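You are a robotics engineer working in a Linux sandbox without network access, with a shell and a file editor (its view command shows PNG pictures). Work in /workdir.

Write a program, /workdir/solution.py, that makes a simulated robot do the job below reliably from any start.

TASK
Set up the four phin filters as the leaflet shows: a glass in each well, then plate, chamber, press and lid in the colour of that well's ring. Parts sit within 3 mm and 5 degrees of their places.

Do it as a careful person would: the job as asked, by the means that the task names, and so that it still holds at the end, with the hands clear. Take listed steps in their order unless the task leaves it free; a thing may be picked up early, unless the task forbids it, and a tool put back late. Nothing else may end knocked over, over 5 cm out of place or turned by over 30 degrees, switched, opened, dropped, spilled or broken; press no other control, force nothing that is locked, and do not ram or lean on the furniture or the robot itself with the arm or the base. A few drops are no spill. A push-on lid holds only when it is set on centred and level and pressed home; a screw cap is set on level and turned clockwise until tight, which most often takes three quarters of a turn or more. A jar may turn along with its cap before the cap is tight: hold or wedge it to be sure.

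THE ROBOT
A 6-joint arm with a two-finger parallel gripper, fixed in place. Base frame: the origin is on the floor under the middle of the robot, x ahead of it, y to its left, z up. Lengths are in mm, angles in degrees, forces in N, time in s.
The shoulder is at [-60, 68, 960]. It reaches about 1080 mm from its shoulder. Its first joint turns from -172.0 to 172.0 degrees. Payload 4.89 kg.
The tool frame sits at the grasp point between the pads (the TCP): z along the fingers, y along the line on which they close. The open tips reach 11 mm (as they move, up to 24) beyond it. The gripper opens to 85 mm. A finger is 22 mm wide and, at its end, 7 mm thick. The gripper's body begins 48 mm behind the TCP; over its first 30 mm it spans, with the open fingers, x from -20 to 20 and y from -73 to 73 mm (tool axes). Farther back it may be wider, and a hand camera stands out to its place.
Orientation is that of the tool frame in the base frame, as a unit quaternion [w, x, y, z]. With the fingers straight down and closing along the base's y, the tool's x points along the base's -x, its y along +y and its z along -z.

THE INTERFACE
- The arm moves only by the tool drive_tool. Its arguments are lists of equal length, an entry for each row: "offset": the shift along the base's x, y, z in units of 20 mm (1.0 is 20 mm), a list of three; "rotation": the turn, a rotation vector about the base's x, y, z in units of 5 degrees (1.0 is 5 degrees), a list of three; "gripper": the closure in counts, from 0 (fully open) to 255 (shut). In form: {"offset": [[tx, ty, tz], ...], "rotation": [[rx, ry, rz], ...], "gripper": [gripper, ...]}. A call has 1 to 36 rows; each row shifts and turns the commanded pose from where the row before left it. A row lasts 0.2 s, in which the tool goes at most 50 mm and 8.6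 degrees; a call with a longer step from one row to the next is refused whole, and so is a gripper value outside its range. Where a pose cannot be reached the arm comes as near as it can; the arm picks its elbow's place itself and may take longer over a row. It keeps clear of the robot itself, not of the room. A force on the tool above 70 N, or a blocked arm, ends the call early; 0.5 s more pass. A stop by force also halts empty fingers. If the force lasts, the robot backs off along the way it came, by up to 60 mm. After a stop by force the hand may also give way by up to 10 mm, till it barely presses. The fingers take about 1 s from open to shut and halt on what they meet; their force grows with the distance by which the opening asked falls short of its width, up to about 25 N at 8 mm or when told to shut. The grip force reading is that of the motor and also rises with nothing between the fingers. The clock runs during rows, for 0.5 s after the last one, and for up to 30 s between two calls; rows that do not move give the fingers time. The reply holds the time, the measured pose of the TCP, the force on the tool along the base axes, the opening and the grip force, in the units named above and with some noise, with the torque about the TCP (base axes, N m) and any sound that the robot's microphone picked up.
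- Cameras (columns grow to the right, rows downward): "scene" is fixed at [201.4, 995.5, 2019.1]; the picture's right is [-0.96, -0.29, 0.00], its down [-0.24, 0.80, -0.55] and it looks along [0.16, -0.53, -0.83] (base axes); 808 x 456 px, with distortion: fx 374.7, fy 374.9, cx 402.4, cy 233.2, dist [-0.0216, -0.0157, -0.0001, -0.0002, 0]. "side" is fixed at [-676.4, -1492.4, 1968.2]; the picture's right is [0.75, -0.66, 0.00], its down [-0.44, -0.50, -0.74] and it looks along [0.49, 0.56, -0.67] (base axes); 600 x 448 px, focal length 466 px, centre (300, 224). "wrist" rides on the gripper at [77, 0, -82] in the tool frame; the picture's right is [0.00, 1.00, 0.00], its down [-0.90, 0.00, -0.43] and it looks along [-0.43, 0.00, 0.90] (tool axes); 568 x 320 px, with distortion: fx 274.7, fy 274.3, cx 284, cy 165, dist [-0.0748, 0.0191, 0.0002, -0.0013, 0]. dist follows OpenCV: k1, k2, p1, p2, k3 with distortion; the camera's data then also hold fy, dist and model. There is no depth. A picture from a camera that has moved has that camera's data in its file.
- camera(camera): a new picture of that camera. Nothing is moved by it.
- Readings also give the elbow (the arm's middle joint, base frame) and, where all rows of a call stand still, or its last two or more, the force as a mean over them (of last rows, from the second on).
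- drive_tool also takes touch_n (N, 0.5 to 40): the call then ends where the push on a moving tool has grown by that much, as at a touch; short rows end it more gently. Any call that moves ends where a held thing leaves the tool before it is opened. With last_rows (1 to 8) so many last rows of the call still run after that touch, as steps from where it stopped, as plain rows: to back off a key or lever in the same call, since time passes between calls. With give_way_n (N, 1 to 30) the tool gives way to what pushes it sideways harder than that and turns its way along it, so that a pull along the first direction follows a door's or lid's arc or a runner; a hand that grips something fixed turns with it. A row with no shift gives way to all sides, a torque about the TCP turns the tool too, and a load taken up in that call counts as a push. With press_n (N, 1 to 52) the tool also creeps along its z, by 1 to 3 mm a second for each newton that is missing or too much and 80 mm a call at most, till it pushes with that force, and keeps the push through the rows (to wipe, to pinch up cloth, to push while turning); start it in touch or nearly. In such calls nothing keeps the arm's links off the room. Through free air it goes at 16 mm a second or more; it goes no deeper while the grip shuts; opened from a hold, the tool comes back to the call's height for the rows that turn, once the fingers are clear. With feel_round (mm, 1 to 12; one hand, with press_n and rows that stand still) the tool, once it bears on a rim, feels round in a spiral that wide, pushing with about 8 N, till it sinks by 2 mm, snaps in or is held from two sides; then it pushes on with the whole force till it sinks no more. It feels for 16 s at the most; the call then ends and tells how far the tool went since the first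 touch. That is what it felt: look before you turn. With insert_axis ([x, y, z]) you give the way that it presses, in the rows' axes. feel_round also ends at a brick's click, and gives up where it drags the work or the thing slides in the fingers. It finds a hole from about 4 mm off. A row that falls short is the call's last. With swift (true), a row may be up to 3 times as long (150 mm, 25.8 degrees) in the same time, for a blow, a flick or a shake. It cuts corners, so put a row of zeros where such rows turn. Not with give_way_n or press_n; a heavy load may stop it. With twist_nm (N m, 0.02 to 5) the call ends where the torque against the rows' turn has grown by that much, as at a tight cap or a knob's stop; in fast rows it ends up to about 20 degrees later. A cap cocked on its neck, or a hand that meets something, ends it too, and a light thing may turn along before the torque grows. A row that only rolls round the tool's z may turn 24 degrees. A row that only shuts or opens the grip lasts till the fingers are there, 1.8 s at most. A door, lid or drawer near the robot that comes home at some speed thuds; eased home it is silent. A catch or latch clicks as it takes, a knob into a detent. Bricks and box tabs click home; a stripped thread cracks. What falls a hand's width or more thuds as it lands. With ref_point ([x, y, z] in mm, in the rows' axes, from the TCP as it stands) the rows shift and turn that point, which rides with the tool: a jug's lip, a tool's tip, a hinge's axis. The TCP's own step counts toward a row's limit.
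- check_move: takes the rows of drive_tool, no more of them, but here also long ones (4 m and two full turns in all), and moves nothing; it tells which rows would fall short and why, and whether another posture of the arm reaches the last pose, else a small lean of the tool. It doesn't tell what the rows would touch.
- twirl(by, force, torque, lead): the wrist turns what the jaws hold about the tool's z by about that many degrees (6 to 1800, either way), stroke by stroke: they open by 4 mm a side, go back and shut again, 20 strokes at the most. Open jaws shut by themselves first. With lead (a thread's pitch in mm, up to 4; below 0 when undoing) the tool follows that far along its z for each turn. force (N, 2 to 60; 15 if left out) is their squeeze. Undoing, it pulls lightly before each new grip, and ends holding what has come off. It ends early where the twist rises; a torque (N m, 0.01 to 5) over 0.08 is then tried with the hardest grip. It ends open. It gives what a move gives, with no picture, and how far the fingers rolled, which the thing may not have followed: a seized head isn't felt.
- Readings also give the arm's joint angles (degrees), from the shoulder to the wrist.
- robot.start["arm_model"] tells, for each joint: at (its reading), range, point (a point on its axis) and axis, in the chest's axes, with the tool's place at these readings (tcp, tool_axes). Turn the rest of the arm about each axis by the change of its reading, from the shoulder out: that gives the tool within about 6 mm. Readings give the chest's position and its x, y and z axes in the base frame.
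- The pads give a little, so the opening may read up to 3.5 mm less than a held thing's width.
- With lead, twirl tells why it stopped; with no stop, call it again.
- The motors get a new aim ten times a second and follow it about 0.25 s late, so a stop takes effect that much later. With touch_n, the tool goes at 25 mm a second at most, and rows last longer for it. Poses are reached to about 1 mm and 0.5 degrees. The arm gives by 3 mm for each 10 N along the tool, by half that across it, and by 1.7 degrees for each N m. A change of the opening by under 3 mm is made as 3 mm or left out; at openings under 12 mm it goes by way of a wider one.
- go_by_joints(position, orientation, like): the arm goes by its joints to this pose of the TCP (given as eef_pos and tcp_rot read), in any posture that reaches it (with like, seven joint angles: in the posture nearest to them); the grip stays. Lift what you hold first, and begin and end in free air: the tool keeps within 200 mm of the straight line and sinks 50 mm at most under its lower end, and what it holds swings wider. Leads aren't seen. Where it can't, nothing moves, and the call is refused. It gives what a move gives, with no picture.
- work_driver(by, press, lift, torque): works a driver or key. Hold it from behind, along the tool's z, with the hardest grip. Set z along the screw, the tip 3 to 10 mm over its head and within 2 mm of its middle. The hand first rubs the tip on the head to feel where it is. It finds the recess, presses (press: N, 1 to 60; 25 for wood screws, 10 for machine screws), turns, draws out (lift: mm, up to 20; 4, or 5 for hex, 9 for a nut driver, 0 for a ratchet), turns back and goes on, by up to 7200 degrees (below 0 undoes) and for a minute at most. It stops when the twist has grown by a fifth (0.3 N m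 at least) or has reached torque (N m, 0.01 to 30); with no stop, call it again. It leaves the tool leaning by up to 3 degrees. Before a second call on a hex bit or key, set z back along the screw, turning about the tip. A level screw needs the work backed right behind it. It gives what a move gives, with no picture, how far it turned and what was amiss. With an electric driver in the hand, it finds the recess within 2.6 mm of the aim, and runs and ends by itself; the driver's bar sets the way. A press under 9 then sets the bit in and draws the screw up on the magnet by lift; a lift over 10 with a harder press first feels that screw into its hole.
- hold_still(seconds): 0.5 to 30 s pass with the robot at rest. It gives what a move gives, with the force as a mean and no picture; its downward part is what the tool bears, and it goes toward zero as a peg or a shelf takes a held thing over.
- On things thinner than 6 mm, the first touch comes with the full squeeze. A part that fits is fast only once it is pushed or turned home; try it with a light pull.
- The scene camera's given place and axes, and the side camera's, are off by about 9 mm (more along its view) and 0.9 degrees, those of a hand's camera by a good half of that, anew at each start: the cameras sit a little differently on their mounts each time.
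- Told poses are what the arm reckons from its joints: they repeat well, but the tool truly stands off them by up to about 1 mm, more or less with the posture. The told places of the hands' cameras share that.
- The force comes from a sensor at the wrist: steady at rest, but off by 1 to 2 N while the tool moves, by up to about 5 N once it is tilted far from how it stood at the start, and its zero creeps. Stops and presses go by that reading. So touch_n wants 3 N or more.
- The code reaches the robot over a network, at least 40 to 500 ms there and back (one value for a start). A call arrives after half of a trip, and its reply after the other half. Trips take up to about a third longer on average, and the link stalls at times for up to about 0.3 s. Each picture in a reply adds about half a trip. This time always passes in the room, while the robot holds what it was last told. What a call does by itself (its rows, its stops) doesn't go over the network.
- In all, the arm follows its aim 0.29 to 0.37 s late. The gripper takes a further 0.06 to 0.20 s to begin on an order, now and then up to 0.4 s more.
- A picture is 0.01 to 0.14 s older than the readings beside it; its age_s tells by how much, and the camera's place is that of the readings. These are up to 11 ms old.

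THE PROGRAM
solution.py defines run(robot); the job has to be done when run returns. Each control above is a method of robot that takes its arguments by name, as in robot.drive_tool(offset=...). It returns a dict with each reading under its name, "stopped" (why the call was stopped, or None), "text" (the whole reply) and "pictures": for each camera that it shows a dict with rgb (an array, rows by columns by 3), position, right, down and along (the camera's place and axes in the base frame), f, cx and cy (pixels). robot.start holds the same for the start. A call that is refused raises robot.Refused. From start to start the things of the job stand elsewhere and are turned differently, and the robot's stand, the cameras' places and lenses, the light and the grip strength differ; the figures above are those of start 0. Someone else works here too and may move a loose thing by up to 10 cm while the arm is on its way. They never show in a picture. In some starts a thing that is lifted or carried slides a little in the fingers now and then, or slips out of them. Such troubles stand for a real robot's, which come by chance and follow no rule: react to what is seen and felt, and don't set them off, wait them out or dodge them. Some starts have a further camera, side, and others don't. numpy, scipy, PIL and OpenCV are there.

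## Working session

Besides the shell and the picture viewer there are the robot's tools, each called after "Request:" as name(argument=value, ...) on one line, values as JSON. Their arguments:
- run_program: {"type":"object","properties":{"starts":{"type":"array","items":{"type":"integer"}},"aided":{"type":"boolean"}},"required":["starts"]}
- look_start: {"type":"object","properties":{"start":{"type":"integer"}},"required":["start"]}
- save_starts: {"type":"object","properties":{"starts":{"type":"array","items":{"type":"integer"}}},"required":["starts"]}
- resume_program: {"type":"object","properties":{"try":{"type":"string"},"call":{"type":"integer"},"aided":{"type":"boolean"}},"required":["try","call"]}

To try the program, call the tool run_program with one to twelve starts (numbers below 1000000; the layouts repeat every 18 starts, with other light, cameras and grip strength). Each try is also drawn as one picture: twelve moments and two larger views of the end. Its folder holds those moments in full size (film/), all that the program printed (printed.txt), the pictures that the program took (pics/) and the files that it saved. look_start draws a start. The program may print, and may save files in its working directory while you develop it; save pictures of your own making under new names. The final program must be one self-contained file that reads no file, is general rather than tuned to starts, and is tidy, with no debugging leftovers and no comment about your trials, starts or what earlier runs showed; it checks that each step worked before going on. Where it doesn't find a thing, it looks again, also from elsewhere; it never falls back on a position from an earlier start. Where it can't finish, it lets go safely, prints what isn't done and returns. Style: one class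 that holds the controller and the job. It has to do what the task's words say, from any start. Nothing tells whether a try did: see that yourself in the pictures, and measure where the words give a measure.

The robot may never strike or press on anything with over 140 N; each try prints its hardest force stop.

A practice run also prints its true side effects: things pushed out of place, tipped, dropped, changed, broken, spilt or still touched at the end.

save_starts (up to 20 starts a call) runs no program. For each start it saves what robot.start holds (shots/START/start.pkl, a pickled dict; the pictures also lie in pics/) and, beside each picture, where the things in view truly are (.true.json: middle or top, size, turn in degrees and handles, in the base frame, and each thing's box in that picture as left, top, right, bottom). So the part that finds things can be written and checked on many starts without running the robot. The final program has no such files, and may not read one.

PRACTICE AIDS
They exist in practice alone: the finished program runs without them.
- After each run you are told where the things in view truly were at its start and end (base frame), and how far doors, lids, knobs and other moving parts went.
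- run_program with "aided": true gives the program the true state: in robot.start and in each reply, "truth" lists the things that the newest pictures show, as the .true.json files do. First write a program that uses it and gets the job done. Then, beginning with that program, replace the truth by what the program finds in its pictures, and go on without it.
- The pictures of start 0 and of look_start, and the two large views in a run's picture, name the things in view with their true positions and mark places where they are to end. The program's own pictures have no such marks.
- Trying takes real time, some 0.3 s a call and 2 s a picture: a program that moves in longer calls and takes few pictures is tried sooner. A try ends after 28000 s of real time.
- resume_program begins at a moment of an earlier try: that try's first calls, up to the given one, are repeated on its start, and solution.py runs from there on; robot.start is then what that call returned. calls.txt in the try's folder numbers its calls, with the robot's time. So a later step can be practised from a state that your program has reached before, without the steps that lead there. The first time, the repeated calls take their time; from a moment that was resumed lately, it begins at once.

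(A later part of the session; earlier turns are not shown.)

```bash
cd /workdir && ls && cat build.sh && wc -l vision.py controller.py debug.py && cat runs/017_start102/log.txt | head -150
```

```text
build.sh
cal0.py
cam0.py
cases.pkl
chaos.py
collect006.py
controller.py
controller_v1.py
debug.py
debug_v1.py
dev.py
dv.py
fix0.npy
h.py
held.pkl
kin.py
layers.pkl
lib0.py
listing.py
main.py
mont.py
o1.txt
o2.txt
pics
press.pkl
prof0.py
rows.pkl
runs
shots
sight.pkl
solution.py
st.py
start0
stray.py
t1.py
t10.py
t11.py
t12.py
t13.py
t14.py
t15.py
t16.py
t17.py
t18.py
t19.py
t2.py
t20.py
t21.py
t22.py
t23.py
t3.py
t4.py
t5.py
t6.py
t7.py
t8.py
t9.py
truth.py
v
vision.py
vision_v1.py
#!/bin/sh
cd /workdir
case "$1" in
final) cat vision.py controller.py > solution.py;;
chaos) cat vision.py controller.py debug.py chaos.py > solution.py;;
*) cat vision.py controller.py debug.py > solution.py;;
esac
cat vision.py controller.py > main.py
python3 -c "import ast;ast.parse(open('solution.py').read())" && wc -l solution.py
  549 vision.py
  695 controller.py
   77 debug.py
 1321 total
  54.3 p8 cal [ 80.6   4.  -81.5] {'red': array([558. , 476.5, 755.9]), 'gold': array([661.5, 464.2, 755.9]), 'green': array([649.1, 360.8, 755.9]), 'blue': array([545.7, 373.1, 755.9])}
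  57.5 p9 scan 2.1s 9 re-li(488,794)0.88 gr-li(494,597)0.87 re-pr(643,600)0.86 gr-pr(636,799)0.81 gr-pl(565,748)0.79 bl-pr(492,695)0.78 bl-pl(568,648)0.78 go-pr(640,700)0.76 go-pl(714,652)0.70
  62.9 p10 scan 2.4s 10 gr-li(495,596)0.91 re-li(489,794)0.90 re-pr(644,599)0.86 bl-pr(492,695)0.85 go-pr(640,699)0.81 gr-pl(565,748)0.79 bl-pl(569,647)0.78 go-pl(714,652)0.74 re-pl(711,752)0.66
  67.6 p11 scan 2.3s 10 gr-li(495,596)0.91 re-li(489,794)0.91 re-pr(644,599)0.86 go-pr(640,700)0.86 bl-pr(492,695)0.85 gr-pr(636,799)0.81 gr-pl(566,748)0.79 bl-pl(569,647)0.78
  75.5 p12 scan 2.1s 16 gr-ch(571,240)0.97 bl-li(495,193)0.90 bl-ch(564,43)0.89 re-ch(568,142)0.88 go-li(492,95)0.88 go-ch(643,188)0.86
  81.0 p13 scan 2.1s 18 bl-ch(564,44)0.98 gr-ch(571,241)0.97 bl-li(495,195)0.90 re-ch(568,142)0.90 go-ch(644,189)0.89 go-li(492,96)0.88 -gl(640,90)0.76 -gl(712,39)0.60
  86.3 p14 scan 2.2s 18 bl-ch(565,44)0.98 gr-ch(572,241)0.97 go-li(492,96)0.95 bl-li(496,194)0.95 re-ch(568,142)0.90 go-ch(644,189)0.89 -gl(641,90)0.76
  86.3 p14 == prepare () True [0, 0, 0, 0]
  93.1 p15 scan 2.4s 19 bl-ch(564,44)0.98 gr-ch(571,241)0.97 re-ch(568,142)0.90 go-ch(644,189)0.89 -gl(640,90)0.83 -gl(716,137)0.78
 107.7 p16 at -gl(640,90)0.83 [ 1.1 -0.   0. ] d [-0.1 -0.1  0.1] sc 0.75 w 54.8 gap 19
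 113.3 p17 held None glass [-0.3  0.5 62. ] tilt [ 0.3 -0.3] sc 0.72 0.73 0.73 w 54.8 moved 0.5 0.4 
 113.3 p17 layer red ring ok d [-0.   0.1 -0.4] lean 0.8 sc 0.98 sh 1.00 
 120.0 p18 held None glass [-0.3  0.5 62. ] tilt [ 0.3 -0.5] sc 0.79 0.79 0.79 w 54.8 moved 0.1 0.2 
 124.3 p18 lower miss -0.3 side [-0.2 -0. ] at [558.1 476.5 804.2  43.7   0.3  -0.5] w 54.8
 132.4 p19 layer red glass ok d [-0.7 -0.7 -0.3] lean 0.5 sc 0.91 sh 1.00 
 132.4 p19 == install ('red',) True [1, 0, 0, 0]
 138.6 p20 scan 1.9s 18 gr-ch(571,241)0.97 go-ch(643,188)0.94 -gl(716,136)0.79 -gl(712,38)0.77
 152.7 p21 at -gl(716,136)0.79 [18.2 -0.   0. ] d [0.1 0.6 0.2] sc 0.72 w 56.0 gap 14
 157.9 p22 held None glass [-0.5  0.3 63.1] tilt [-0.  -0.4] sc 0.68 0.69 0.69 w 56.0 moved 0.4 0.5 
 157.9 p22 layer gold ring ok d [-0.3 -0.1  0.4] lean 0.5 sc 0.99 sh 1.00 
 164.9 p23 held None glass [-0.5  0.4 63.1] tilt [ 0.1 -0.4] sc 0.71 0.72 0.72 w 56.0 moved 0.1 0.1 
 169.3 p23 lower miss -0.4 side [-0.2  0.1] at [661.1 464.  805.3  37.7   0.1  -0.4] w 56.0
 177.0 p24 layer gold glass ok d [-0.1 -0.2 -1.1] lean 0.6 sc 0.91 sh 1.00 
 177.0 p24 == install ('gold',) True [1, 1, 0, 0]
 183.6 p25 scan 1.7s 17 go-ch(643,188)0.94 -gl(712,39)0.77
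 197.7 p26 at -gl(712,39)0.77 [-3.4 -0.  -0. ] d [ 0.2 -0.   0.2] sc 0.77 w 56.0 gap 72
 203.1 p27 held None glass [-0.4 -0.3 63.1] tilt [0.5 0.1] sc 0.73 0.75 0.75 w 56.0 moved 0.4 0.3 
 203.1 p27 layer blue ring ok d [-0.2  0.2  0. ] lean 0.6 sc 0.99 sh 1.00 
 210.1 p28 held None glass [-0.4 -0.4 63. ] tilt [0.5 0.2] sc 0.76 0.78 0.78 w 56.0 moved 0.1 0.1 
 214.5 p28 lower miss -0.5 side [-0.6  0.1] at [545.8 373.3 805.2  37.5   0.5   0.2] w 56.0
 222.3 p29 layer blue glass ok d [-1.1 -0.8 -0.9] lean 0.7 sc 0.89 sh 1.00 
 222.3 p29 == install ('blue',) True [1, 1, 0, 1]
 231.7 p30 scan 1.8s 16 
 237.8 p31 scan 2.2s 16 
 244.4 p32 scan 2.0s 17 gr-ch(572,240)0.97 go-ch(644,188)0.94 -gl(721,234)0.68
 250.9 p33 scan 2.1s 17 gr-ch(571,240)0.97 bl-li(495,193)0.95
   strays -gl(719,234,808,t172)0.64
 271.4 p34 scan 2.3s 18 gr-ch(571,239)0.97 go-ch(643,188)0.94 re-ch(567,141)0.90 -gl(718,233,808,t172)0.84 -gl(720,234)0.76
 278.0 p35 scan 2.0s 18 gr-ch(571,240)0.97 go-ch(643,188)0.94 re-ch(567,141)0.91 -gl(719,234,808,t172)0.84 -gl(720,234)0.76
 299.1 p36 at -gl(719,234,808,t172)0.84 [ 78.9  58.5 -11.7] d [-1.3  3.   4.2] sc 0.66 w 51.6 gap 8
 313.0 p36 lower miss 8.1 side [0.6 0.1] at [741.2  66.  771.5  43.4 -42.    0. ] w 51.6
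 322.8 p37 scan 1.6s 17 go-ch(643,189)0.94
 334.3 p38 scan 1.9s 16 go-ch(643,188)0.94
 340.5 p39 scan 1.7s 16 bl-ch(564,44)0.98 go-li(491,95)0.95 re-ch(567,142)0.91
 346.5 p40 scan 1.7s 16 bl-ch(564,44)0.98 go-ch(643,188)0.94 re-ch(568,142)0.91
 352.8 p41 scan 1.6s 16 
   strays -gl(763,99,766,t93)0.53
 378.2 p42 scan 1.8s 16 go-ch(643,188)0.94
 384.4 p43 scan 1.5s 16 bl-ch(564,44)0.98 go-ch(644,189)0.94
 390.3 p44 scan 1.9s 16 go-ch(643,188)0.94 re-ch(568,142)0.91
 396.7 p45 scan 1.5s 16 
   strays -gl(763,99,766,t93)0.55
 416.3 p46 scan 2.0s 16 gr-li(494,597)0.91 re-li(488,794)0.91 re-pr(643,599)0.86 go-pr(640,700)0.86 bl-pr(491,695)0.85 gr-pr(636,799)0.81 gr-pl(565,748)0.79 bl-pl(568,648)0.78 go-pl(714,652)0.74
 421.7 p47 scan 2.1s 16 gr-li(495,596)0.92 re-li(489,794)0.91 re-pr(644,599)0.86 go-pr(640,700)0.86 bl-pr(491,695)0.85 gr-pl(566,748)0.79 bl-pl(569,647)0.78 go-pl(714,652)0.75
 426.1 p48 scan 2.1s 16 gr-li(495,596)0.92 re-li(489,794)0.91 re-pr(645,599)0.86 go-pr(641,700)0.86 bl-pr(492,695)0.85 gr-pr(636,800)0.81 gr-pl(566,748)0.79 bl-pl(569,647)0.78
 433.7 p49 scan 1.8s 16 bl-ch(564,44)0.98 gr-ch(572,240)0.97 go-li(492,95)0.95 bl-li(496,194)0.95 go-ch(644,188)0.94 re-ch(568,142)0.91
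 438.9 p50 scan 1.9s 16 bl-ch(564,44)0.98 gr-ch(571,241)0.97 go-li(492,96)0.95 bl-li(495,194)0.95 go-ch(643,188)0.94 re-ch(568,142)0.91
 443.9 p51 scan 1.9s 16 bl-ch(564,44)0.98 gr-ch(572,241)0.97 go-li(492,96)0.95 bl-li(496,194)0.95 go-ch(644,189)0.94 re-ch(568,142)0.91
 449.3 p52 scan 1.8s 16 bl-ch(564,44)0.98 go-li(492,96)0.95
 454.5 p53 scan 1.9s 16 bl-ch(565,44)0.98 go-li(492,96)0.98 gr-ch(571,241)0.97 bl-li(495,194)0.95 go-ch(644,189)0.94 re-ch(568,142)0.91
 459.5 p54 scan 2.0s 16 gr-ch(572,240)0.97 bl-li(496,194)0.95 go-ch(644,188)0.94 re-ch(568,142)0.91
 464.9 p55 scan 1.7s 16 gr-ch(572,239)0.97 gr-li(495,598)0.93
 469.7 p56 scan 1.9s 16 gr-li(495,597)0.94 re-li(488,794)0.92 re-pr(643,600)0.86 go-pr(640,700)0.86 bl-pr(492,695)0.85 gr-pl(565,748)0.79 bl-pl(568,648)0.78 go-pl(715,652)0.75 re-pl(711,752)0.68
 474.8 p57 scan 2.2s 16 gr-li(495,596)0.94 re-li(489,794)0.92 re-pr(644,599)0.86 go-pr(641,699)0.86 bl-pr(492,695)0.85 gr-pr(636,799)0.81 gr-pl(566,748)0.79 bl-pl(569,647)0.78
 480.6 p58 scan 1.9s 16 gr-li(496,596)0.94 re-li(489,793)0.92 bl-pr(492,695)0.86 gr-pl(566,748)0.79 bl-pl(569,647)0.78
 490.1 p59 scan 1.8s 16 go-li(492,96)0.98 re-ch(568,143)0.93
 495.2 p60 scan 1.7s 16 bl-ch(565,44)0.98 go-li(493,96)0.98 bl-li(497,194)0.95
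 500.0 p61 scan 1.6s 16 gr-ch(572,240)0.97 bl-li(497,193)0.95
 504.8 p62 scan 1.6s 16 gr-li(496,598)0.94
 509.5 p63 scan 1.7s 16 gr-li(496,597)0.94 bl-pr(492,695)0.86
 514.6 p64 scan 1.7s 16 gr-li(496,596)0.94 re-li(490,793)0.92 bl-pr(492,695)0.86 gr-pl(566,748)0.79
 519.5 p65 scan 1.4s 16 re-li(490,792)0.92
 531.2 p66 scan 1.6s 16 go-ch(643,188)0.94
 537.2 p67 scan 1.3s 16 bl-ch(564,44)0.98 go-ch(644,188)0.94
 542.8 p68 scan 1.7s 16 bl-ch(564,44)0.98 go-ch(643,188)0.94 re-ch(568,143)0.93
 549.1 p69 scan 1.7s 16 
   strays -gl(763,99,766,t93)0.58
 566.0 p70 scan 0.6s 17 -gl(763,100,766,t93)0.78
 583.2 p71 at -gl(763,100,766,t93)0.78 [ 43.7 -39.2  -4.8] d [-0.9 -0.7  1.9] sc 0.76 w 54.5 gap 24
 601.6 p71 lower miss 1.3 side [-1. -1.] at [ 703.8   36.7  783.3 -166.6   55.     0. ] w 54.5
 614.0 p72 scan 1.4s 17 go-ch(643,189)0.94 -gl(712,38)0.76
 627.8 p73 at -gl(712,38)0.76 [-3.3  0.   0. ] d [0.3 0.  0.1] sc 0.76 w 55.5 gap 72
 633.0 p74 held None glass [ 0.2  0.2 62.9] tilt [-0.1 -0.2] sc 0.70 0.71 0.71 w 55.5 moved 0.4 0.3 
 633.0 p74 layer green ring ok d [-0.2  0.1 -0.1] lean 0.8 sc 0.99 sh 1.00 
 639.9 p75 held None glass [ 0.2  0.2 62.9] tilt [ 0.1 -0.2] sc 0.72 0.73 0.73 w 55.5 moved 0.1 0.2 
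 644.3 p75 lower miss -0.3 side [ 0.3 -0. ] at [649.3 360.9 805.1  31.5   0.1  -0.2] w 55.5
 652.3 p76 layer green glass ok d [-0.1 -0.5 -0.6] lean 0.4 sc 0.92 sh 1.00 
 652.3 p76 == install ('green',) True [1, 1, 1, 1]
 657.5 p77 scan 1.1s 16 gr-li(495,597)0.94 re-li(488,796)0.92 bl-pr(492,695)0.86 re-pr(644,600)0.86 go-pr(641,701)0.86 bl-pl(569,648)0.78
 670.8 p78 at bl-pl(569,648)0.78 [-1.9  0.  -0. ] d [-0.1 -0.3  0.5] sc 0.74 w 54.8 gap 18
 675.1 p79 held blue plate [-0.7 -0.1 29.8] tilt [0.6 0.1] sc 0.67 0.69 0.69 w 54.8 moved 0.3 0.4 
 675.1 p79 layer blue glass ok d [-0.9 -1.  -0.8] lean 0.5 sc 0.89 sh 1.00 
 679.3 p80 held blue plate [-0.7 -0.2 29.7] tilt [0.8 0.3] sc 0.65 0.67 0.67 w 54.8 moved 0.1 0.2 
 683.1 p80 lower miss 0.1 side [0.  0.5] at [545.3 372.7 839.8  37.5   0.8   0.3] w 54.5
 690.8 p81 layer blue plate ok d [-0.7  0.   1. ] lean 0.5 sc 0.76 sh 1.00 
 690.8 p81 == install ('blue',) True [1, 1, 1, 2]
 696.4 p82 scan 1.0s 15 re-li(488,794)0.95 bl-pr(492,695)0.86 go-pr(641,700)0.86 gr-pl(566,748)0.81 gr-pr(637,800)0.81 go-pl(715,652)0.75
 709.5 p83 at gr-pl(566,748)0.81 [ 4. -0. -0.] d [ 0.  -0.2  0.9] sc 0.69 w 56.0 gap 15
 714.7 p84 held green plate [-0.4  0.  29.8] tilt [0.5 0. ] sc 0.64 0.67 0.67 w 56.0 moved 0.2 0.7 
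 714.7 p84 layer green glass ok d [-0.1 -0.7 -0.4] lean 0.3 sc 0.93 sh 1.00 
 719.5 p85 held green plate [-0.3 -0.  29.7] tilt [0.5 0. ] sc 0.67 0.69 0.69 w 56.0 moved 0.1 0.0 
 723.4 p85 lower miss -0.4 side [-0.3 -0.3] at [649.  360.7 839.8  31.5   0.5   0. ] w 56.0
 730.6 p86 layer green plate ok d [-0.6 -0.4 -0.8] lean 1.4 sc 0.68 sh 1.00 
 730.6 p86 == install ('green',) True [1, 1, 2, 2]
 736.0 p87 scan 1.1s 14 re-pr(643,599)0.86 go-pr(640,700)0.86 gr-pr(636,801)0.81 go-pl(715,652)0.75 re-pl(711,752)0.68
 749.2 p88 at go-pl(715,652)0.75 [-4.9 -5.  -0. ] d [-0.  -0.1  0.3] sc 0.63 w 55.5 gap 17
 753.1 p89 held gold plate [ 2.3 -0.1 31.9] tilt [-5.  0.] sc 0.61 0.63 0.63 w 55.5 moved 0.2 0.2 
 753.1 p89 layer gold glass ok d [-0.  -0.2 -0.7] lean 0.9 sc 0.81 sh 1.00 
 758.8 p90 held gold plate [ 2.2 -0.1 31.9] tilt [-5.1  0.2] sc 0.63 0.63 0.63 w 55.5 moved 0.1 0.2 
 762.6 p90 lower miss 0.1 side [ 0.6 -0.1] at [661.  463.8 842.1  37.7  -5.1   0.2] w 55.2
 770.7 p91 layer gold plate ok d [-0.  -0.7  1.3] lean 0.4 sc 0.78 sh 1.00 
 770.7 p91 == install ('gold',) True [1, 2, 2, 2]
 778.2 p92 scan 1.0s 13 go-pr(639,699)0.86 gr-pr(636,799)0.81 re-pl(711,752)0.74
 791.6 p93 at re-pl(711,752)0.74 [-159.   22.    0.] d [-0.2 -0.2  0.5] sc 0.69 w 55.2 gap 26
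 796.8 p94 held red plate [-9.7 -0.2 31.8] tilt [21.4  0.5] sc 0.61 0.62 0.63 w 55.2 moved 0.2 0.5 
 796.8 p94 layer red glass ok d [-0.3  0.5 -0.2] lean 1.8 sc 0.90 sh 1.00 
 802.6 p95 held red plate [-9.5 -0.1 31.8] tilt [21.2  0.6] sc 0.64 0.65 0.65 w 55.2 moved 0.2 0.2 
 806.5 p95 lower miss 0.0 side [ 0.5 -0.4] at [ 556.1  474.2  843.2 -126.3   21.8    0.6] w 55.2
 814.3 p96 layer red plate ok d [ 0.4 -0.7  0.3] lean 1.4 sc 0.78 sh 1.00 
 814.3 p96 == install ('red',) True [2, 2, 2, 2]
 821.7 p97 scan 1.1s 12 gr-ch(572,240)0.97 go-ch(644,188)0.94 re-ch(568,142)0.93
 835.1 p98 at go-ch(644,188)0.94 [ 2.1 -0.  -0. ] d [-0.2  0.1  0.1] sc 0.84 w 51.1 gap 19
 840.0 p99 held gold chamber [-0.1 -0.4 52.6] tilt [0.2 0.4] sc 0.81 0.81 0.81 w 51.1 moved 0.5 0.5 
 840.0 p99 layer gold plate ok d [-0.1 -0.7  1.2] lean 0.4 sc 0.77 sh 1.00 
 844.1 p100 held gold chamber [ 0.1 -0.4 52.5] tilt [0.1 0.4] sc 0.86 0.87 0.87 w 51.1 moved 0.2 0.1 
 848.0 p100 lower miss -0.2 side [-0.7 -0. ] at [661.7 464.3 871.7  37.7   0.1   0.4] w 51.1
 855.9 p101 layer gold chamber ok d [-1.1 -0.1  0.6] lean 0.4 sc 0.82 sh 1.00 
 855.9 p101 == install ('gold',) True [2, 3, 2, 2]
 861.4 p102 scan 1.2s 11 gr-ch(572,240)0.97 bl-li(496,194)0.95 re-ch(568,142)0.93
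 875.9 p103 at gr-ch(572,240)0.97 [ 4.8  0.  -0. ] d [-0.   0.1  0.4] sc 0.86 w 51.1 gap 22
 880.5 p104 held green chamber [-0.4 -0.4 52.4] tilt [0.2 0.4] sc 0.91 0.90 0.91 w 51.1 moved 0.4 0.4 
 880.5 p104 layer green plate ok d [-0.6 -0.6 -0.8] lean 1.3 sc 0.68 sh 1.00 
 886.6 p105 held green chamber [-0.2 -0.3 52.4] tilt [0.1 0.4] sc 0.85 0.86 0.86 w 51.1 moved 0.1 0.1 
 890.6 p105 lower miss -0.3 side [-0.2 -0.1] at [648.9 360.7 871.6  31.5   0.1   0.4] w 51.1
 898.3 p106 layer green chamber ok d [-0.4 -0.4 -0.2] lean 0.6 sc 0.82 sh 1.00 
 898.3 p106 == install ('green',) True [2, 3, 3, 2]
 903.8 p107 scan 1.2s 10 bl-ch(564,44)0.98 go-li(492,96)0.98 bl-li(496,195)0.95 re-ch(568,142)0.93
 917.5 p108 at re-ch(568,142)0.93 [ 4.4 -0.   0. ] d [ 0.1 -0.1  0. ] sc 0.85 w 51.1 gap 20
 923.0 p109 held red chamber [ 0.6  0.1 53.2] tilt [-0.4 -0.2] sc 0.83 0.83 0.83 w 51.1 moved 0.1 0.2 
 923.0 p109 layer red plate ok d [ 0.1 -0.5  1.4] lean 0.7 sc 0.71 sh 1.00 
 929.2 p110 held red chamber [ 0.8  0.1 53.2] tilt [-0.5 -0.2] sc 0.77 0.77 0.77 w 51.1 moved 0.2 0.2 
 933.2 p110 lower miss -0.1 side [-0.2  0.1] at [558.2 476.8 872.4  43.7  -0.5  -0.2] w 51.1
 941.3 p111 layer red chamber ok d [-0.2  0.1  0.4] lean 0.4 sc 0.82 sh 1.00 
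 941.3 p111 == install ('red',) True [3, 3, 3, 2]
 948.2 p112 scan 1.1s 9 bl-ch(564,44)0.98 go-li(492,96)0.98 bl-li(495,195)0.95
 961.6 p113 at bl-ch(564,44)0.98 [5. 0. 0.] d [ 0.2  0.2 -0.1] sc 0.90 w 50.4 gap 39
 966.6 p114 held blue chamber [ 0.2 -0.2 53.4] tilt [-0.1  0.2] sc 0.85 0.85 0.85 w 50.4 moved 0.3 0.2 
 966.6 p114 layer blue plate ok d [-0.6 -0.1  1.3] lean 0.9 sc 0.76 sh 1.00 
 972.9 p115 held blue chamber [ 0.2 -0.2 53.4] tilt [-0.1  0.1] sc 0.81 0.81 0.81 w 50.4 moved 0.0 0.0 
 976.8 p115 lower miss -0.3 side [0. 0.] at [545.8 373.3 872.6  37.5  -0.1   0.1] w 50.4
```

```bash
cd /workdir && cat vision.py
```

```text
"""Sets up four phin filters: a glass in each well, then plate, chamber, press and lid in its ring's colour.

All is measured with the wrist camera, by fitting the parts' outlines to the edges in its pictures.
Lengths are in mm and angles in degrees.
"""
from collections import Counter, namedtuple
from functools import lru_cache
from itertools import combinations, product
from types import SimpleNamespace as Record

import cv2
import numpy as np
from scipy.optimize import least_squares
from scipy.spatial import KDTree
from scipy.spatial.transform import Rotation

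UP = np.array([0.0, 0.0, 1.0])
COLOURS = ("red", "gold", "green", "blue")
ORDER = ("glass", "plate", "chamber", "press", "lid")
LAYERS = ("ring",) + ORDER

# Every part is a solid of revolution; points are (radius, height over its foot).
#   section: its cut outline              edges: circles that show as edges
#   walls: cones whose outlines show      marks: the edges by which it is searched for when upright
#   paint: where its colour is read       body: circles round its coloured bulk, the first at its waist
Shape = namedtuple("Shape", "section edges walls marks paint body", defaults=((),) * 6)
SHAPES = {
    "ring": Shape(
        edges=((38.2, 0), (26.3, 0)), marks=((38.2, 0), (26.3, 0)), paint=((30, 0), (35, 0))),
    "glass": Shape(
        edges=((28.4, 75), (25.6, 75)), walls=(((24.6, 4), (28.1, 72)),),
        marks=((28.2, 75), (25.6, 75)), paint=((27, 75), (20, 75)),
        body=((26.7, 44), (28, 75), (24.4, 0))),
    "tipped glass": Shape(
        section=((0, 0), (24.4, 0), (28.4, 75), (26, 75), (22.5, 5), (0, 5)),
        edges=((28.4, 75), (24.3, 0)), walls=(((24.6, 4), (28.1, 72)),)),
    "plate": Shape(
        section=((0, 0), (23.5, 0), (23.5, 7), (38.2, 7), (38.2, 9.3), (27.8, 9.3), (27.8, 18),
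                 (26.2, 18), (26.2, 9), (0, 9)),
        edges=((38.2, 9.3), (27.8, 18), (26.1, 17.3), (22, 9.3), (23.5, 0)),
        marks=((38.2, 9.3), (26.6, 17)), paint=((34, 9.3), (26.8, 18), (23, 9)),
        body=((38, 8), (27.8, 18), (23.5, 0))),
    "chamber": Shape(
        section=((0, 0), (24, 0), (25.3, 53), (28, 53), (28, 54), (23.6, 54), (22.7, 3), (0, 3)),
        edges=((28, 54), (23.6, 54), (24, 0)), walls=(((24.1, 3), (25.3, 50)),),
        marks=((28, 54), (23.6, 54)), paint=((25.8, 54), (20, 54)),
        body=((24.7, 28), (28, 54), (24, 0))),
    "press": Shape(
        section=((0, 0), (20.6, 0), (21.1, 3), (2.85, 3), (2.85, 30), (6.45, 30), (6.45, 40), (5.55, 42), (0, 42)),
        edges=((21.1, 3), (5.55, 41.9), (6.45, 30.1), (20.6, 0)),
        walls=(((2.85, 7), (2.85, 29)), ((6.45, 31), (6.45, 40))),
        marks=((21.1, 3), (21.1, 3), (5.55, 41.9)), paint=((19, 3), (3, 42), (3, 30)),
        body=((21, 1.5), (2, 18), (6, 31), (6, 41))),
    "lid": Shape(
        section=((0, 0), (21.5, 0), (21.5, 5), (29.3, 5), (29.3, 6.2), (18, 10), (6.5, 12), (6.9, 21.9),
                 (4, 23.5), (0, 24)),
        edges=((29.3, 6.2), (6.9, 21.9), (6.5, 12), (21.5, 0)), walls=(((6.6, 13), (6.9, 21)),),
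        marks=((29.3, 6.2), (29.3, 6.2), (6.9, 21.9)), paint=((26, 7.5), (19, 10)),
        body=((29.3, 5.5), (18, 10), (21.5, 0))),
}
HEIGHT = {kind: max(z for _, z in SHAPES[kind].edges + SHAPES[kind].section) for kind in LAYERS}
RADIUS = {kind: max(r for r, _ in SHAPES[kind].edges) for kind in LAYERS}
WAIST = {kind: SHAPES[kind].body[0][1] for kind in ORDER}

# How a part is gripped and where it goes.
#   width: between the pads               tip: height of the finger tips over its foot
#   slack: opening added to let it go     girth: between the pads when it has toppled and is held by its waist
#   entry, seat: height of its foot over the rings as it enters what is below, and when it is home
Grip = namedtuple("Grip", "width tip slack girth entry seat", defaults=(0,) * 6)
GRIPS = {
    "ring": Grip(),
    "glass": Grip(56.2, 43, 7, 54.5, 0, -13.7),
    "plate": Grip(56.1, 11, 7, 75.5, 61.3, 54.2),
    "chamber": Grip(51.6, 32, 7, 50, 72.2, 63.3),
    "press": Grip(12.9, 34.5, 3.4, 41.5, 117.3, 66.3),
    "lid": Grip(13.6, 14, 7, 58, 117.3, 111.2),
}

# How well the outline of a part must fit for it to count as sitting on a stack.
LEAST_FIT = {"ring": 0.75, "glass": 0.68, "plate": 0.6, "chamber": 0.76, "press": 0.5, "lid": 0.72}

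WELL_PITCH = 104.2
CARRIER_SIDE = 210.0
TRAY_DEPTH, TABLE_DEPTH = 22.0, 26.0  # under the rings
LEAFLET_GAP = 160.0  # the hand keeps off a leaflet that leans back from this far behind the carrier's middle
TRIES = 7  # for each part

SHOULDER = np.array([60.0, 0.0, 960.0])
WRIST_RADIUS = 62.0
PITCH_RANGE = (-42.0, 58.0)  # in which the hand can set a part down
DOWN = Rotation.from_quat([0, 1, 0, 0])
MOUNT = np.array([77.0, 0.0, -81.5])
HAND_BOXES = np.array([((-22, -73, -80), (22, 73, -48)), ((-48, -73, -250), (48, 73, -78)),
                       ((20, -50, -120), (105, 50, -62))], float)


# ---------- geometry
# A pose of the tool is (x, y, z, yaw, pitch, roll); with no turns the fingers point down.

def unit(v):
    return v / np.maximum(np.linalg.norm(v, axis=-1, keepdims=True), 1e-9)


def apart(a, b):
    """The level distance between two places."""
    return np.linalg.norm(np.asarray(a)[..., :2] - np.asarray(b)[..., :2], axis=-1)


def lean(axis):
    return np.degrees(np.arccos(np.clip(axis[2], -1, 1)))


def azimuth(place):
    return np.degrees(np.arctan2(place[1] - SHOULDER[1], place[0] - SHOULDER[0]))


def frame_of(axis):
    """A rotation matrix whose z is the given axis."""
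    x = unit(np.cross([0, 1, 0], axis) if abs(axis[1]) < 0.9 else np.cross(axis, UP))
    return np.c_[x, np.cross(axis, x), axis]


def circle(radius, height, count):
    a = np.linspace(0, 2 * np.pi, count, endpoint=False)
    return np.c_[radius * np.cos(a), radius * np.sin(a), np.full(count, float(height))]


def points_on(part):
    shape = SHAPES[part.kind]
    return part.foot + np.vstack([circle(r, z, 24) for r, z in shape.edges + shape.body]) @ frame_of(part.axis).T


def middle_of(part):
    return part.foot + part.axis * HEIGHT[part.kind] / 2


def toppled(part):
    return lean(part.axis) > 35


def turn_of(pose):
    return Rotation.from_euler("ZYX", np.asarray(pose)[..., 3:], degrees=True) * DOWN


def shifted(pose, by):
    return np.r_[pose[:3] + by, pose[3:]]


def backed(pose, distance):
    """The pose drawn back along the fingers."""
    return shifted(pose, -distance * turn_of(pose).apply(UP))


def eased(start, goal, step=30.0):
    """Poses along a straight way that begins and ends slowly. The short last step makes the arm arrive exactly."""
    length = max(np.linalg.norm(goal[:3] - start[:3]), np.linalg.norm(goal[3:] - start[3:]) * step / 7.5)
    marks = [0.0]
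    while length - marks[-1] > 4.5:
        marks.append(marks[-1] + min(step, 6 + marks[-1], max(0.6 * (length - marks[-1]), 2)))
    return start + np.r_[np.array(marks[1:]) / max(length, 1), 1][:, None] * (goal - start)


def wrist_joints(pose):
    """The middles of the wrist's three joints, from the hand back to the forearm, and the arm's heading."""
    along = turn_of(pose).apply(UP)
    last = pose[:3] - 242.1 * along
    heading = np.radians(azimuth(last)) - np.arcsin(134 / max(apart(last, SHOULDER), 134))
    side = np.array([-np.sin(heading), np.cos(heading), 0])
    second = last - 100 * unit(np.cross(along, side))
    return np.array([last, second, second - 134 * side]), np.degrees(heading)


def spare_reach(pose):
    """How much farther the arm could stretch at a pose, fold up, and turn its last joint."""
    joints, heading = wrist_joints(pose)
    return (809 - np.linalg.norm(joints[2] - SHOULDER), apart(joints[0], SHOULDER) - 280,
            164 - abs(heading - pose[3]))


def within_reach(pose):
    """The pose, drawn toward the shoulder or away from it as far as the arm asks."""
    pose = np.array(pose, float)
    for _ in range(6):
        stretch, fold, _ = np.minimum(spare_reach(pose), 0)
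        pose[:2] += unit(pose[:2] - SHOULDER[:2]) * (stretch - fold)
    return pose


def tip_reach(opening):
    """How far the finger tips stand beyond the TCP at an opening."""
    return np.interp(opening, (12, 18, 45, 55, 65, 85), (24.3, 24.2, 21.7, 19.9, 17.8, 11.1))


def finger_boxes(opening):
    """Boxes (lowest corner, highest corner) round the fingers, in the tool frame."""
    half, tip = opening / 2, tip_reach(opening)
    boxes = []
    for low, high in (((-12, half, tip - 40), (12, half + 12, tip)),
                      ((-18, half + 2, -60), (18, half + 32, tip - 38))):
        boxes += [(low, high), ((low[0], -high[1], low[2]), (high[0], -low[1], high[2]))]
    return np.array(boxes, float)


def clearance(pose, opening, points):
    """The gap between the hand or wrist and the nearest of some points."""
    local = turn_of(pose).inv().apply(points - pose[:3])[:, None]
    boxes = np.vstack([finger_boxes(opening), HAND_BOXES])
    outside = np.maximum(np.maximum(boxes[:, 0] - local, local - boxes[:, 1]), 0)
    wrist = np.linalg.norm(points[:, None] - wrist_joints(pose)[0], axis=2).min() - WRIST_RADIUS
    return min(np.linalg.norm(outside, axis=2).min(), wrist)


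def hang(pose, opening, held=None):
    """How far the hand, the wrist and a held part reach down under the TCP."""
    down = turn_of(pose).inv().apply(-UP)
    hand = (np.vstack([finger_boxes(opening), HAND_BOXES]) * down).max(1).sum(1).max()
    wrist = pose[2] - wrist_joints(pose)[0][:, 2].min() + WRIST_RADIUS
    return max(hand, wrist, (points_on(held) @ down).max() if held else 0)


# ---------- pictures

def white_of(picture):
    """The colour cast of a picture."""
    rgb = picture["rgb"].reshape(-1, 3).astype(float)
    rgb = np.vstack([rgb[rgb.min(1) > 50], np.ones(3)])
    return np.median(rgb / rgb.mean(1, keepdims=True), 0)


def make_view(picture, tcp, axes, opening, white):
    """A wrist picture with its gradients, its colour classes and the tool's pose."""
    rgb = picture["rgb"].astype(np.float32) / white.astype(np.float32)
    soft = cv2.GaussianBlur(rgb, (0, 0), 0.6)
    gradient = [cv2.Sobel(soft, cv2.CV_32F, *d, scale=1 / 8) for d in ((1, 0), (0, 1))]
    hue, sat, value = cv2.split(cv2.cvtColor(soft, cv2.COLOR_RGB2HSV))
    classes = np.dstack([
        ((hue > 335) | (hue < 8)) & (sat > 0.35) & (value > 45),
        (hue > 28) & (hue < 62) & ((sat > 0.55) & (value > 60) | (sat > 0.2) & (value > 225)),
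        (hue > 115) & (hue < 175) & (sat > 0.38) & (value > 25),
        (hue > 195) & (hue < 255) & (sat > 0.3) & (value > 45),
    ]).astype(np.float32)
    pale = ((hue > 65) & (hue < 190) & (sat > 0.05) & (sat < 0.38)).astype(np.float32)
    return Record(rgb=rgb, gradient=gradient, classes=classes, pale=pale, tcp=tcp, axes=axes, opening=opening,
                  focal=np.array([picture["f"], picture.get("fy", picture["f"])]),
                  centre=np.array([picture["cx"], picture["cy"]]) - 0.5,
                  dist=np.array(picture.get("dist", np.zeros(5)), float))


def mount_camera(view, place, turn):
    """Puts the view's camera at a place and turn given in the tool frame."""
    view.eye, view.cam = view.tcp + view.axes @ place, view.axes @ turn
    return view


def distort(view, x, y):
    k1, k2, p1, p2, k3 = view.dist
    r = np.minimum(x * x + y * y, 2.5)
    gain = 1 + r * (k1 + r * (k2 + r * k3))
    return x * gain + 2 * p1 * x * y + p2 * (r + 2 * x * x), y * gain + p1 * (r + 2 * y * y) + 2 * p2 * x * y


def project(view, points):
    q = (points - view.eye) @ view.cam
    depth = np.maximum(q[..., 2], 1.0)
    x, y = np.clip(q[..., 0] / depth, -3, 3), np.clip(q[..., 1] / depth, -3, 3)
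    return np.stack(distort(view, x, y), -1) * view.focal + view.centre


def rays(view, pixels):
    goal = (np.asarray(pixels, float) - view.centre) / view.focal
    q = goal.copy()
    for _ in range(8):
        q += goal - np.stack(distort(view, q[..., 0], q[..., 1]), -1)
    return unit(np.concatenate([q, np.ones_like(q[..., :1])], -1) @ view.cam.T)


def on_level(view, pixels, z):
    d = rays(view, pixels)
    return view.eye + d * (z - view.eye[2]) / np.minimum(d[..., 2:], -0.05)


def sample(image, pixels):
    grid = pixels.astype(np.float32)
    flat = grid.ndim == 2
    out = cv2.remap(image, grid[:, None] if flat else grid, None, cv2.INTER_LINEAR)
    return out[:, 0] if flat else out


def in_sight(view, points):
    """Which points lie in the picture and not behind a finger."""
    pixels = project(view, points)
    seen = ((pixels > 3) & (pixels < np.array(view.rgb.shape[1::-1]) - 4)).all(-1)
    eye = (view.eye - view.tcp) @ view.axes
    way = (points - view.eye) @ view.axes + 1e-9
    for low, high in finger_boxes(view.opening):
        a, b = (low - 1.2 - eye) / way, (high + 1.2 - eye) / way
        enter, leave = np.minimum(a, b).max(-1), np.maximum(a, b).min(-1)
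        seen &= ~((enter < leave) & (enter < 1) & (leave > 0))
    return seen


# ---------- fitting parts to pictures

@lru_cache(None)
def solid(kind):
    """The part's section as a mask, four cells a millimetre, by height and radius."""
    mask = np.zeros((330, 170), np.uint8)
    if SHAPES[kind].section:
        cv2.fillPoly(mask, [np.round(np.array(SHAPES[kind].section) * 4 + (0, 4)).astype(np.int32)], 1)
    return cv2.erode(mask, np.ones((3, 3), np.uint8)).astype(bool)


def hidden_by(kind, points, eye):
    """Which points a part hides from the eye; all in the part's own frame."""
    path = points[:, None] + unit(eye - points)[:, None] * np.arange(0.5, 90, 0.6)[:, None]
    r = np.minimum(np.hypot(path[..., 0], path[..., 1]) * 4 + 0.5, 169).astype(int)
    z = np.clip(path[..., 2] * 4 + 4.5, 0, 329).astype(int)
    return solid(kind)[z, r].any(1)


def outline(view, kind, foot, axis=UP, cover=()):
    """The part's edge points that the view shows, in its own frame, and their normals in the picture."""
    kind = "tipped glass" if kind == "glass" and axis[2] < 0.87 else kind
    frame = frame_of(axis)
    eye = (view.eye - foot) @ frame
    points, tangents = [], []
    for r, z in SHAPES[kind].edges:
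        ring = circle(r, z, int(16 + 2 * r))
        points.append(ring)
        tangents.append(np.cross(UP, ring) / r)
    for (r0, z0), (r1, z1) in SHAPES[kind].walls:
        cosine = (r0 + (r1 - r0) * (eye[2] - z0) / (z1 - z0)) / max(np.hypot(eye[0], eye[1]), 1e-6)
        for side in (-1, 1) if abs(cosine) < 0.85 else ():
            a = np.arctan2(eye[1], eye[0]) + side * np.arccos(cosine)
            ends = np.array([[r * np.cos(a), r * np.sin(a), z] for r, z in ((r0, z0), (r1, z1))])
            line = np.linspace(*ends, int((z1 - z0) / 3) + 2)
            points.append(line)
            tangents.append(np.tile(unit(ends[1] - ends[0]), (len(line), 1)))
    group = np.concatenate([np.full(len(p), i) for i, p in enumerate(points)])
    points, tangents = np.vstack(points), np.vstack(tangents)
    world = foot + points @ frame.T
    shown = ~hidden_by(kind, points, eye)
    for other, place in cover:
        shown &= ~hidden_by(other, world - place, view.eye - place)
    keep = shown & in_sight(view, world)
    along = unit(project(view, world + 0.1 * tangents @ frame.T) - project(view, world))
    return Record(points=points[keep], normals=(along[:, ::-1] * (1, -1))[keep], group=group[keep],
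                  share=keep.sum() / max(shown.sum(), 1))


def edge_peaks(view, pixels, normals, reach):
    """Edges that cross each normal: their offsets along it and their strengths (0 to 1), row by row."""
    steps = np.arange(-reach - 1, reach + 1.01, 0.5)
    grid = pixels[:, None] + steps[:, None] * normals[:, None]
    gx, gy = (sample(g, grid) for g in view.gradient)
    nx, ny = normals[:, 0, None, None], normals[:, 1, None, None]
    across = np.linalg.norm(gx * nx + gy * ny, axis=2)
    askew = np.linalg.norm(gx * ny - gy * nx, axis=2)[:, 2:-2]
    before, here, after = across[:, :-4], across[:, 2:-2], across[:, 4:]
    peak = (here > across[:, 1:-3]) & (here >= across[:, 3:-1])
    shift = np.clip(0.5 * (before - after) / np.minimum(before - 2 * here + after, -1e-6), -0.5, 0.5)
    strength = np.maximum(here - 1.5 * askew - 0.5, 0)
    strength = peak * strength / (strength + 5)
    best = np.argsort(-strength, axis=1)[:, :int(reach / 1.5) + 2]
    return np.take_along_axis(steps[2:-2] + shift, best, 1), np.take_along_axis(strength, best, 1)


def align(offsets, strengths, jacobian, error, doubt, blur):
    """The change of the parameters that lays the outline on the edges. `error` is how far the
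    parameters now lie from what was expected, `doubt` how far they may."""
    step = np.zeros(jacobian.shape[1])
    for width in np.geomspace(blur, 0.5, 10):
        miss = offsets - (jacobian @ step)[:, None]
        vote = strengths * np.exp(-0.5 * (miss / width) ** 2)
        vote /= vote.sum(1, keepdims=True) + 0.12
        weight = vote.sum(1) / (2 * width) ** 2
        pull = (vote * miss).sum(1) / (2 * width) ** 2
        normal = jacobian.T @ (jacobian * weight[:, None]) + np.diag(doubt ** -2.0)
        step += np.linalg.solve(normal, jacobian.T @ pull - (error + step) / doubt ** 2)
    return step


def agreement(offsets, strengths, shifts, width=0.9):
    """For each outline point, how well an edge lies at the given shift along its normal."""
    return (np.minimum(strengths * 2.5, 1) * np.exp(-0.5 * ((offsets - shifts[..., None]) / width) ** 2)).max(-1)


def fit_part(views, kind, foot, axis=UP, doubt=(5, 5, 0.01, 0.01, 0.01), search=3.0, cover=(), basis=np.eye(3)):
    """Fits a part's pose to the edges in some views. `doubt` bounds the shifts (mm) along the columns
    of `basis` and the tilts (degrees) about its first two; `search` is how far off the guess may be."""
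    foot, axis, doubt = np.array(foot, float), np.array(axis, float), np.array(doubt, float)
    error, result = np.zeros(5), Record(kind=kind, foot=foot, axis=axis, score=0.0, share=0.0)
    middle = max(z for _, z in SHAPES[kind].edges) * 0.8
    for stage in range(4):
        rows, shares = [], []
        for view in views:
            line = outline(view, kind, foot, axis, cover)
            shares.append(line.share)
            if len(line.points) < 20:
                continue
            world = foot + line.points @ frame_of(axis).T
            pixels = project(view, world)
            lever = world - foot - middle * axis
            moves = list(basis.T) + [np.radians(1) * np.cross(b, lever) for b in basis.T[:2]]
            jacobian = np.stack([((project(view, world + m) - pixels) * line.normals).sum(1) for m in moves], 1)
            reach = 3 + (np.ceil(search * np.abs(jacobian[:, :2]).max()) if stage == 0 else 0)
            rows.append((*edge_peaks(view, pixels, line.normals, reach), jacobian))
        if not rows:
            return result
        width = min(r[0].shape[1] for r in rows)
        offsets, strengths = (np.vstack([r[i][:, :width] for r in rows]) for i in (0, 1))
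        jacobian = np.vstack([r[2] for r in rows])
        if stage == 0:
            spans = [np.linspace(-search, search, 2 * int(search / 0.7) + 1) if d > 1.5 else [0] for d in doubt[:3]]
            grid = np.stack(np.meshgrid(*spans, [0], [0]), -1).reshape(-1, 5)
            fits = [agreement(offsets[::2], strengths[::2], g @ jacobian[::2].T, 1.2).mean(1)
                    for g in np.array_split(grid, len(grid) // 500 + 1)]
            step = grid[np.argmax(np.concatenate(fits))]
        elif stage < 3:
            step = align(offsets, strengths, jacobian, error, doubt, 1.4 if stage == 1 else 0.8)
        else:
            score = agreement(offsets, strengths, np.zeros(len(offsets))).mean()
            return Record(kind=kind, foot=foot, axis=axis, score=score, share=max(shares))
        error += step
        tilted = Rotation.from_rotvec(basis[:, :2] @ step[3:], degrees=True).apply(axis)
        foot, axis = foot + basis @ step[:3] + middle * (axis - tilted), tilted


def colour_shares(view, kind, foot, axis=UP):
    """The share of each colour, and last of the glass's tint, on the part's surface."""
    points = foot + np.vstack([circle(r, z, 24) for r, z in SHAPES[kind].paint]) @ frame_of(axis).T
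    points = points[in_sight(view, points)]
    if len(points) < 8:
        return np.zeros(5)
    pixels = project(view, points)
    return np.r_[sample(view.classes, pixels).mean(0), sample(view.pale, pixels).mean()]


# ---------- finding parts

def candidates(view, kind, level, around, span, count=8):
    """Places within `span` of `around` where an upright part of a kind may stand on a level."""
    cell = max(1.0, (view.eye[2] - level) / 250)
    ticks = np.arange(-span - 42, span + 42, cell)
    grid = np.stack(np.meshgrid(around[0] + ticks, around[1] + ticks, [0.0]), -1)[:, :, 0]
    total, fields = 0, {}
    for r, z in SHAPES[kind].marks:
        if z not in fields:
            plane = grid + (0, 0, level + z)
            flat = cv2.GaussianBlur(sample(view.rgb, project(view, plane)), (0, 0), 0.7)
            seen = cv2.resize(in_sight(view, plane[::3, ::3]).astype(np.float32), flat.shape[1::-1])
            gx, gy = (cv2.Sobel(flat, cv2.CV_32F, *d, scale=1 / 8) for d in ((1, 0), (0, 1)))
            power = (gx * gx + gy * gy).sum(2) + 9
            fields[z] = (seen * (gx * gx - gy * gy).sum(2) / power, seen * 2 * (gx * gy).sum(2) / power)
        half = int(r / cell) + 3
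        x, y = np.meshgrid(*[np.arange(-half, half + 1, dtype=np.float32)] * 2)
        band = np.exp(-0.5 * ((np.hypot(x, y) - r / cell) / 0.9) ** 2)
        band /= band.sum()
        turn = 2 * np.arctan2(y, x)
        for field, wave in zip(fields[z], (np.cos(turn), np.sin(turn))):
            total = total + cv2.filter2D(field, -1, band * wave, borderType=cv2.BORDER_CONSTANT)
    total /= len(SHAPES[kind].marks)
    peaks = (total == cv2.dilate(total, np.ones((11, 11), np.uint8))) & (total > 0.27)
    return grid[peaks][np.argsort(-total[peaks])[:count]] + (0, 0, level)


def find_upright(view, kind, level, around, span):
    """Upright parts of a kind on a level, each with its colour (None for a glass)."""
    found = []
    for place in candidates(view, kind, level, around, span):
        shares = colour_shares(view, kind, place)
        if shares[4] > 0.75 if kind == "glass" else shares[:4].max() > 0.4:
            part = fit_part([view], kind, place, doubt=(5, 5, 1, 0.01, 0.01))
            part.colour = None if kind == "glass" else COLOURS[np.argmax(shares[:4])]
            if part.score > 0.55 and part.share > 0.5:
                found.append(part)
    return found


def colour_field(view, colour):
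    """For each pixel, how much it speaks for a part of a colour (-0.5 to 0.5); 0 on the fingers."""
    own = view.pale if colour is None else view.classes[..., COLOURS.index(colour)]
    pixels = np.stack(np.meshgrid(*map(np.arange, own.shape[::-1])), -1)
    free = in_sight(view, view.eye + 250 * rays(view, pixels))
    return cv2.GaussianBlur((np.maximum(own, 0.3 * view.classes.max(2)) - 0.5) * free, (0, 0), 1.0)


def silhouette_scores(views, fields, kind, waists, axes):
    """For many poses of a part, how well it fills a patch of its colour in each view."""
    model = np.vstack([circle(r, z - WAIST[kind], 6 + int(r / 2)) for r, z in SHAPES[kind].body])
    across = unit(np.cross(axes, (0.6, 0.64, 0.48)))
    points = waists[:, None] + model @ np.stack([across, np.cross(axes, across), axes], 1)
    ways, total = circle(1, 0, 14)[:, :2], 0
    for view, field in zip(views, fields):
        pixels = project(view, points)
        border = np.take_along_axis(pixels, (pixels @ ways.T).argmax(1)[..., None], 1)
        contrast = sample(field, border - 2 * ways) - sample(field, border + 2 * ways)
        total = total + sample(field, pixels).mean(1) + 0.7 * contrast.mean(1)
    return total


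def rough_poses(views, kind, colour, around, known):
    """Likely (waist, axis) pairs for a part near a place, where none of the known parts explains its colour."""
    fields, chance = [colour_field(v, colour) for v in views], np.random.default_rng(0)
    grid = around + np.mgrid[-220:221:5, -220:221:5, 0:180:5].reshape(3, -1, 36).transpose(1, 2, 0)
    hull = grid[np.mean([sample(f, project(v, grid)) for v, f in zip(views, fields)], 0) > 0.3]
    for part in known:
        if part.colour == colour:
            x, y, z = ((hull - part.foot) @ frame_of(part.axis)).T
            hull = hull[(np.hypot(x, y) > RADIUS[part.kind]) | (z < -15) | (z > HEIGHT[part.kind] + 3)]
    if not len(hull):
        return []
    waists, axes = hull[chance.integers(len(hull), size=1000)], unit(chance.normal(size=(1000, 3)))
    for spread in np.geomspace(6, 0.7, 12):
        noise = chance.normal(size=(2, 32, len(axes), 3)) * spread * (np.arange(32) > 0)[:, None, None]
        waists, axes = (waists + noise[0]).reshape(-1, 3), unit(axes + noise[1] / 16).reshape(-1, 3)
        order = np.argsort(-silhouette_scores(views, fields, kind, waists, axes))
        _, best_in_cell = np.unique(np.floor(np.c_[waists / 24, axes / 0.7][order]), axis=0, return_index=True)
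        kept = order[np.sort(best_in_cell)[:150]]
        waists, axes = waists[kept], axes[kept]
    poses = []
    for waist, axis in zip(waists, axes):
        if all(np.linalg.norm(waist - w) + 30 * np.linalg.norm(axis - a) > 12 for w, a in poses):
            poses.append((waist, axis))
    return poses[:20]


def find_strays(views, kind, colour, around, known):
    """Parts of a kind in any attitude near a place on the trays' level, the best fit first."""
    doubt, found = (5, 5, 5, 10, 10), []
    fits = [fit_part(views, kind, waist - WAIST[kind] * way * axis, way * axis, doubt, 2.5)
            for waist, axis in rough_poses(views, kind, colour, around, known) for way in (1, -1)]
    fits = [fit_part(views, kind, p.foot, p.axis, doubt, 5) for p in sorted(fits, key=lambda p: -p.score)[:14]]
    for part in sorted(fits, key=lambda p: -p.score):
        others = found + [p for p in known if p.kind == kind]
        new = all(np.linalg.norm(middle_of(part) - middle_of(p)) > RADIUS[kind] for p in others)
        if new and points_on(part)[:, 2].min() > around[2] - 9:
            part.colour = colour
            found.append(part)
    return found


def rivals(view, part, other):
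    """Whether two findings can't both be true: they share a place, a colour and a kind, or a colour and a ray."""
    rim = project(view, part.foot + SHAPES[part.kind].marks[0][1] * UP)
    behind = on_level(view, rim, other.foot[2] + SHAPES[other.kind].marks[0][1])
    in_line = part.view is view and apart(behind, other.foot) < 30
    twins = part.kind == other.kind != "glass"
    return part.colour == other.colour and (in_line or twins) or np.linalg.norm(part.foot - other.foot) < 32
```

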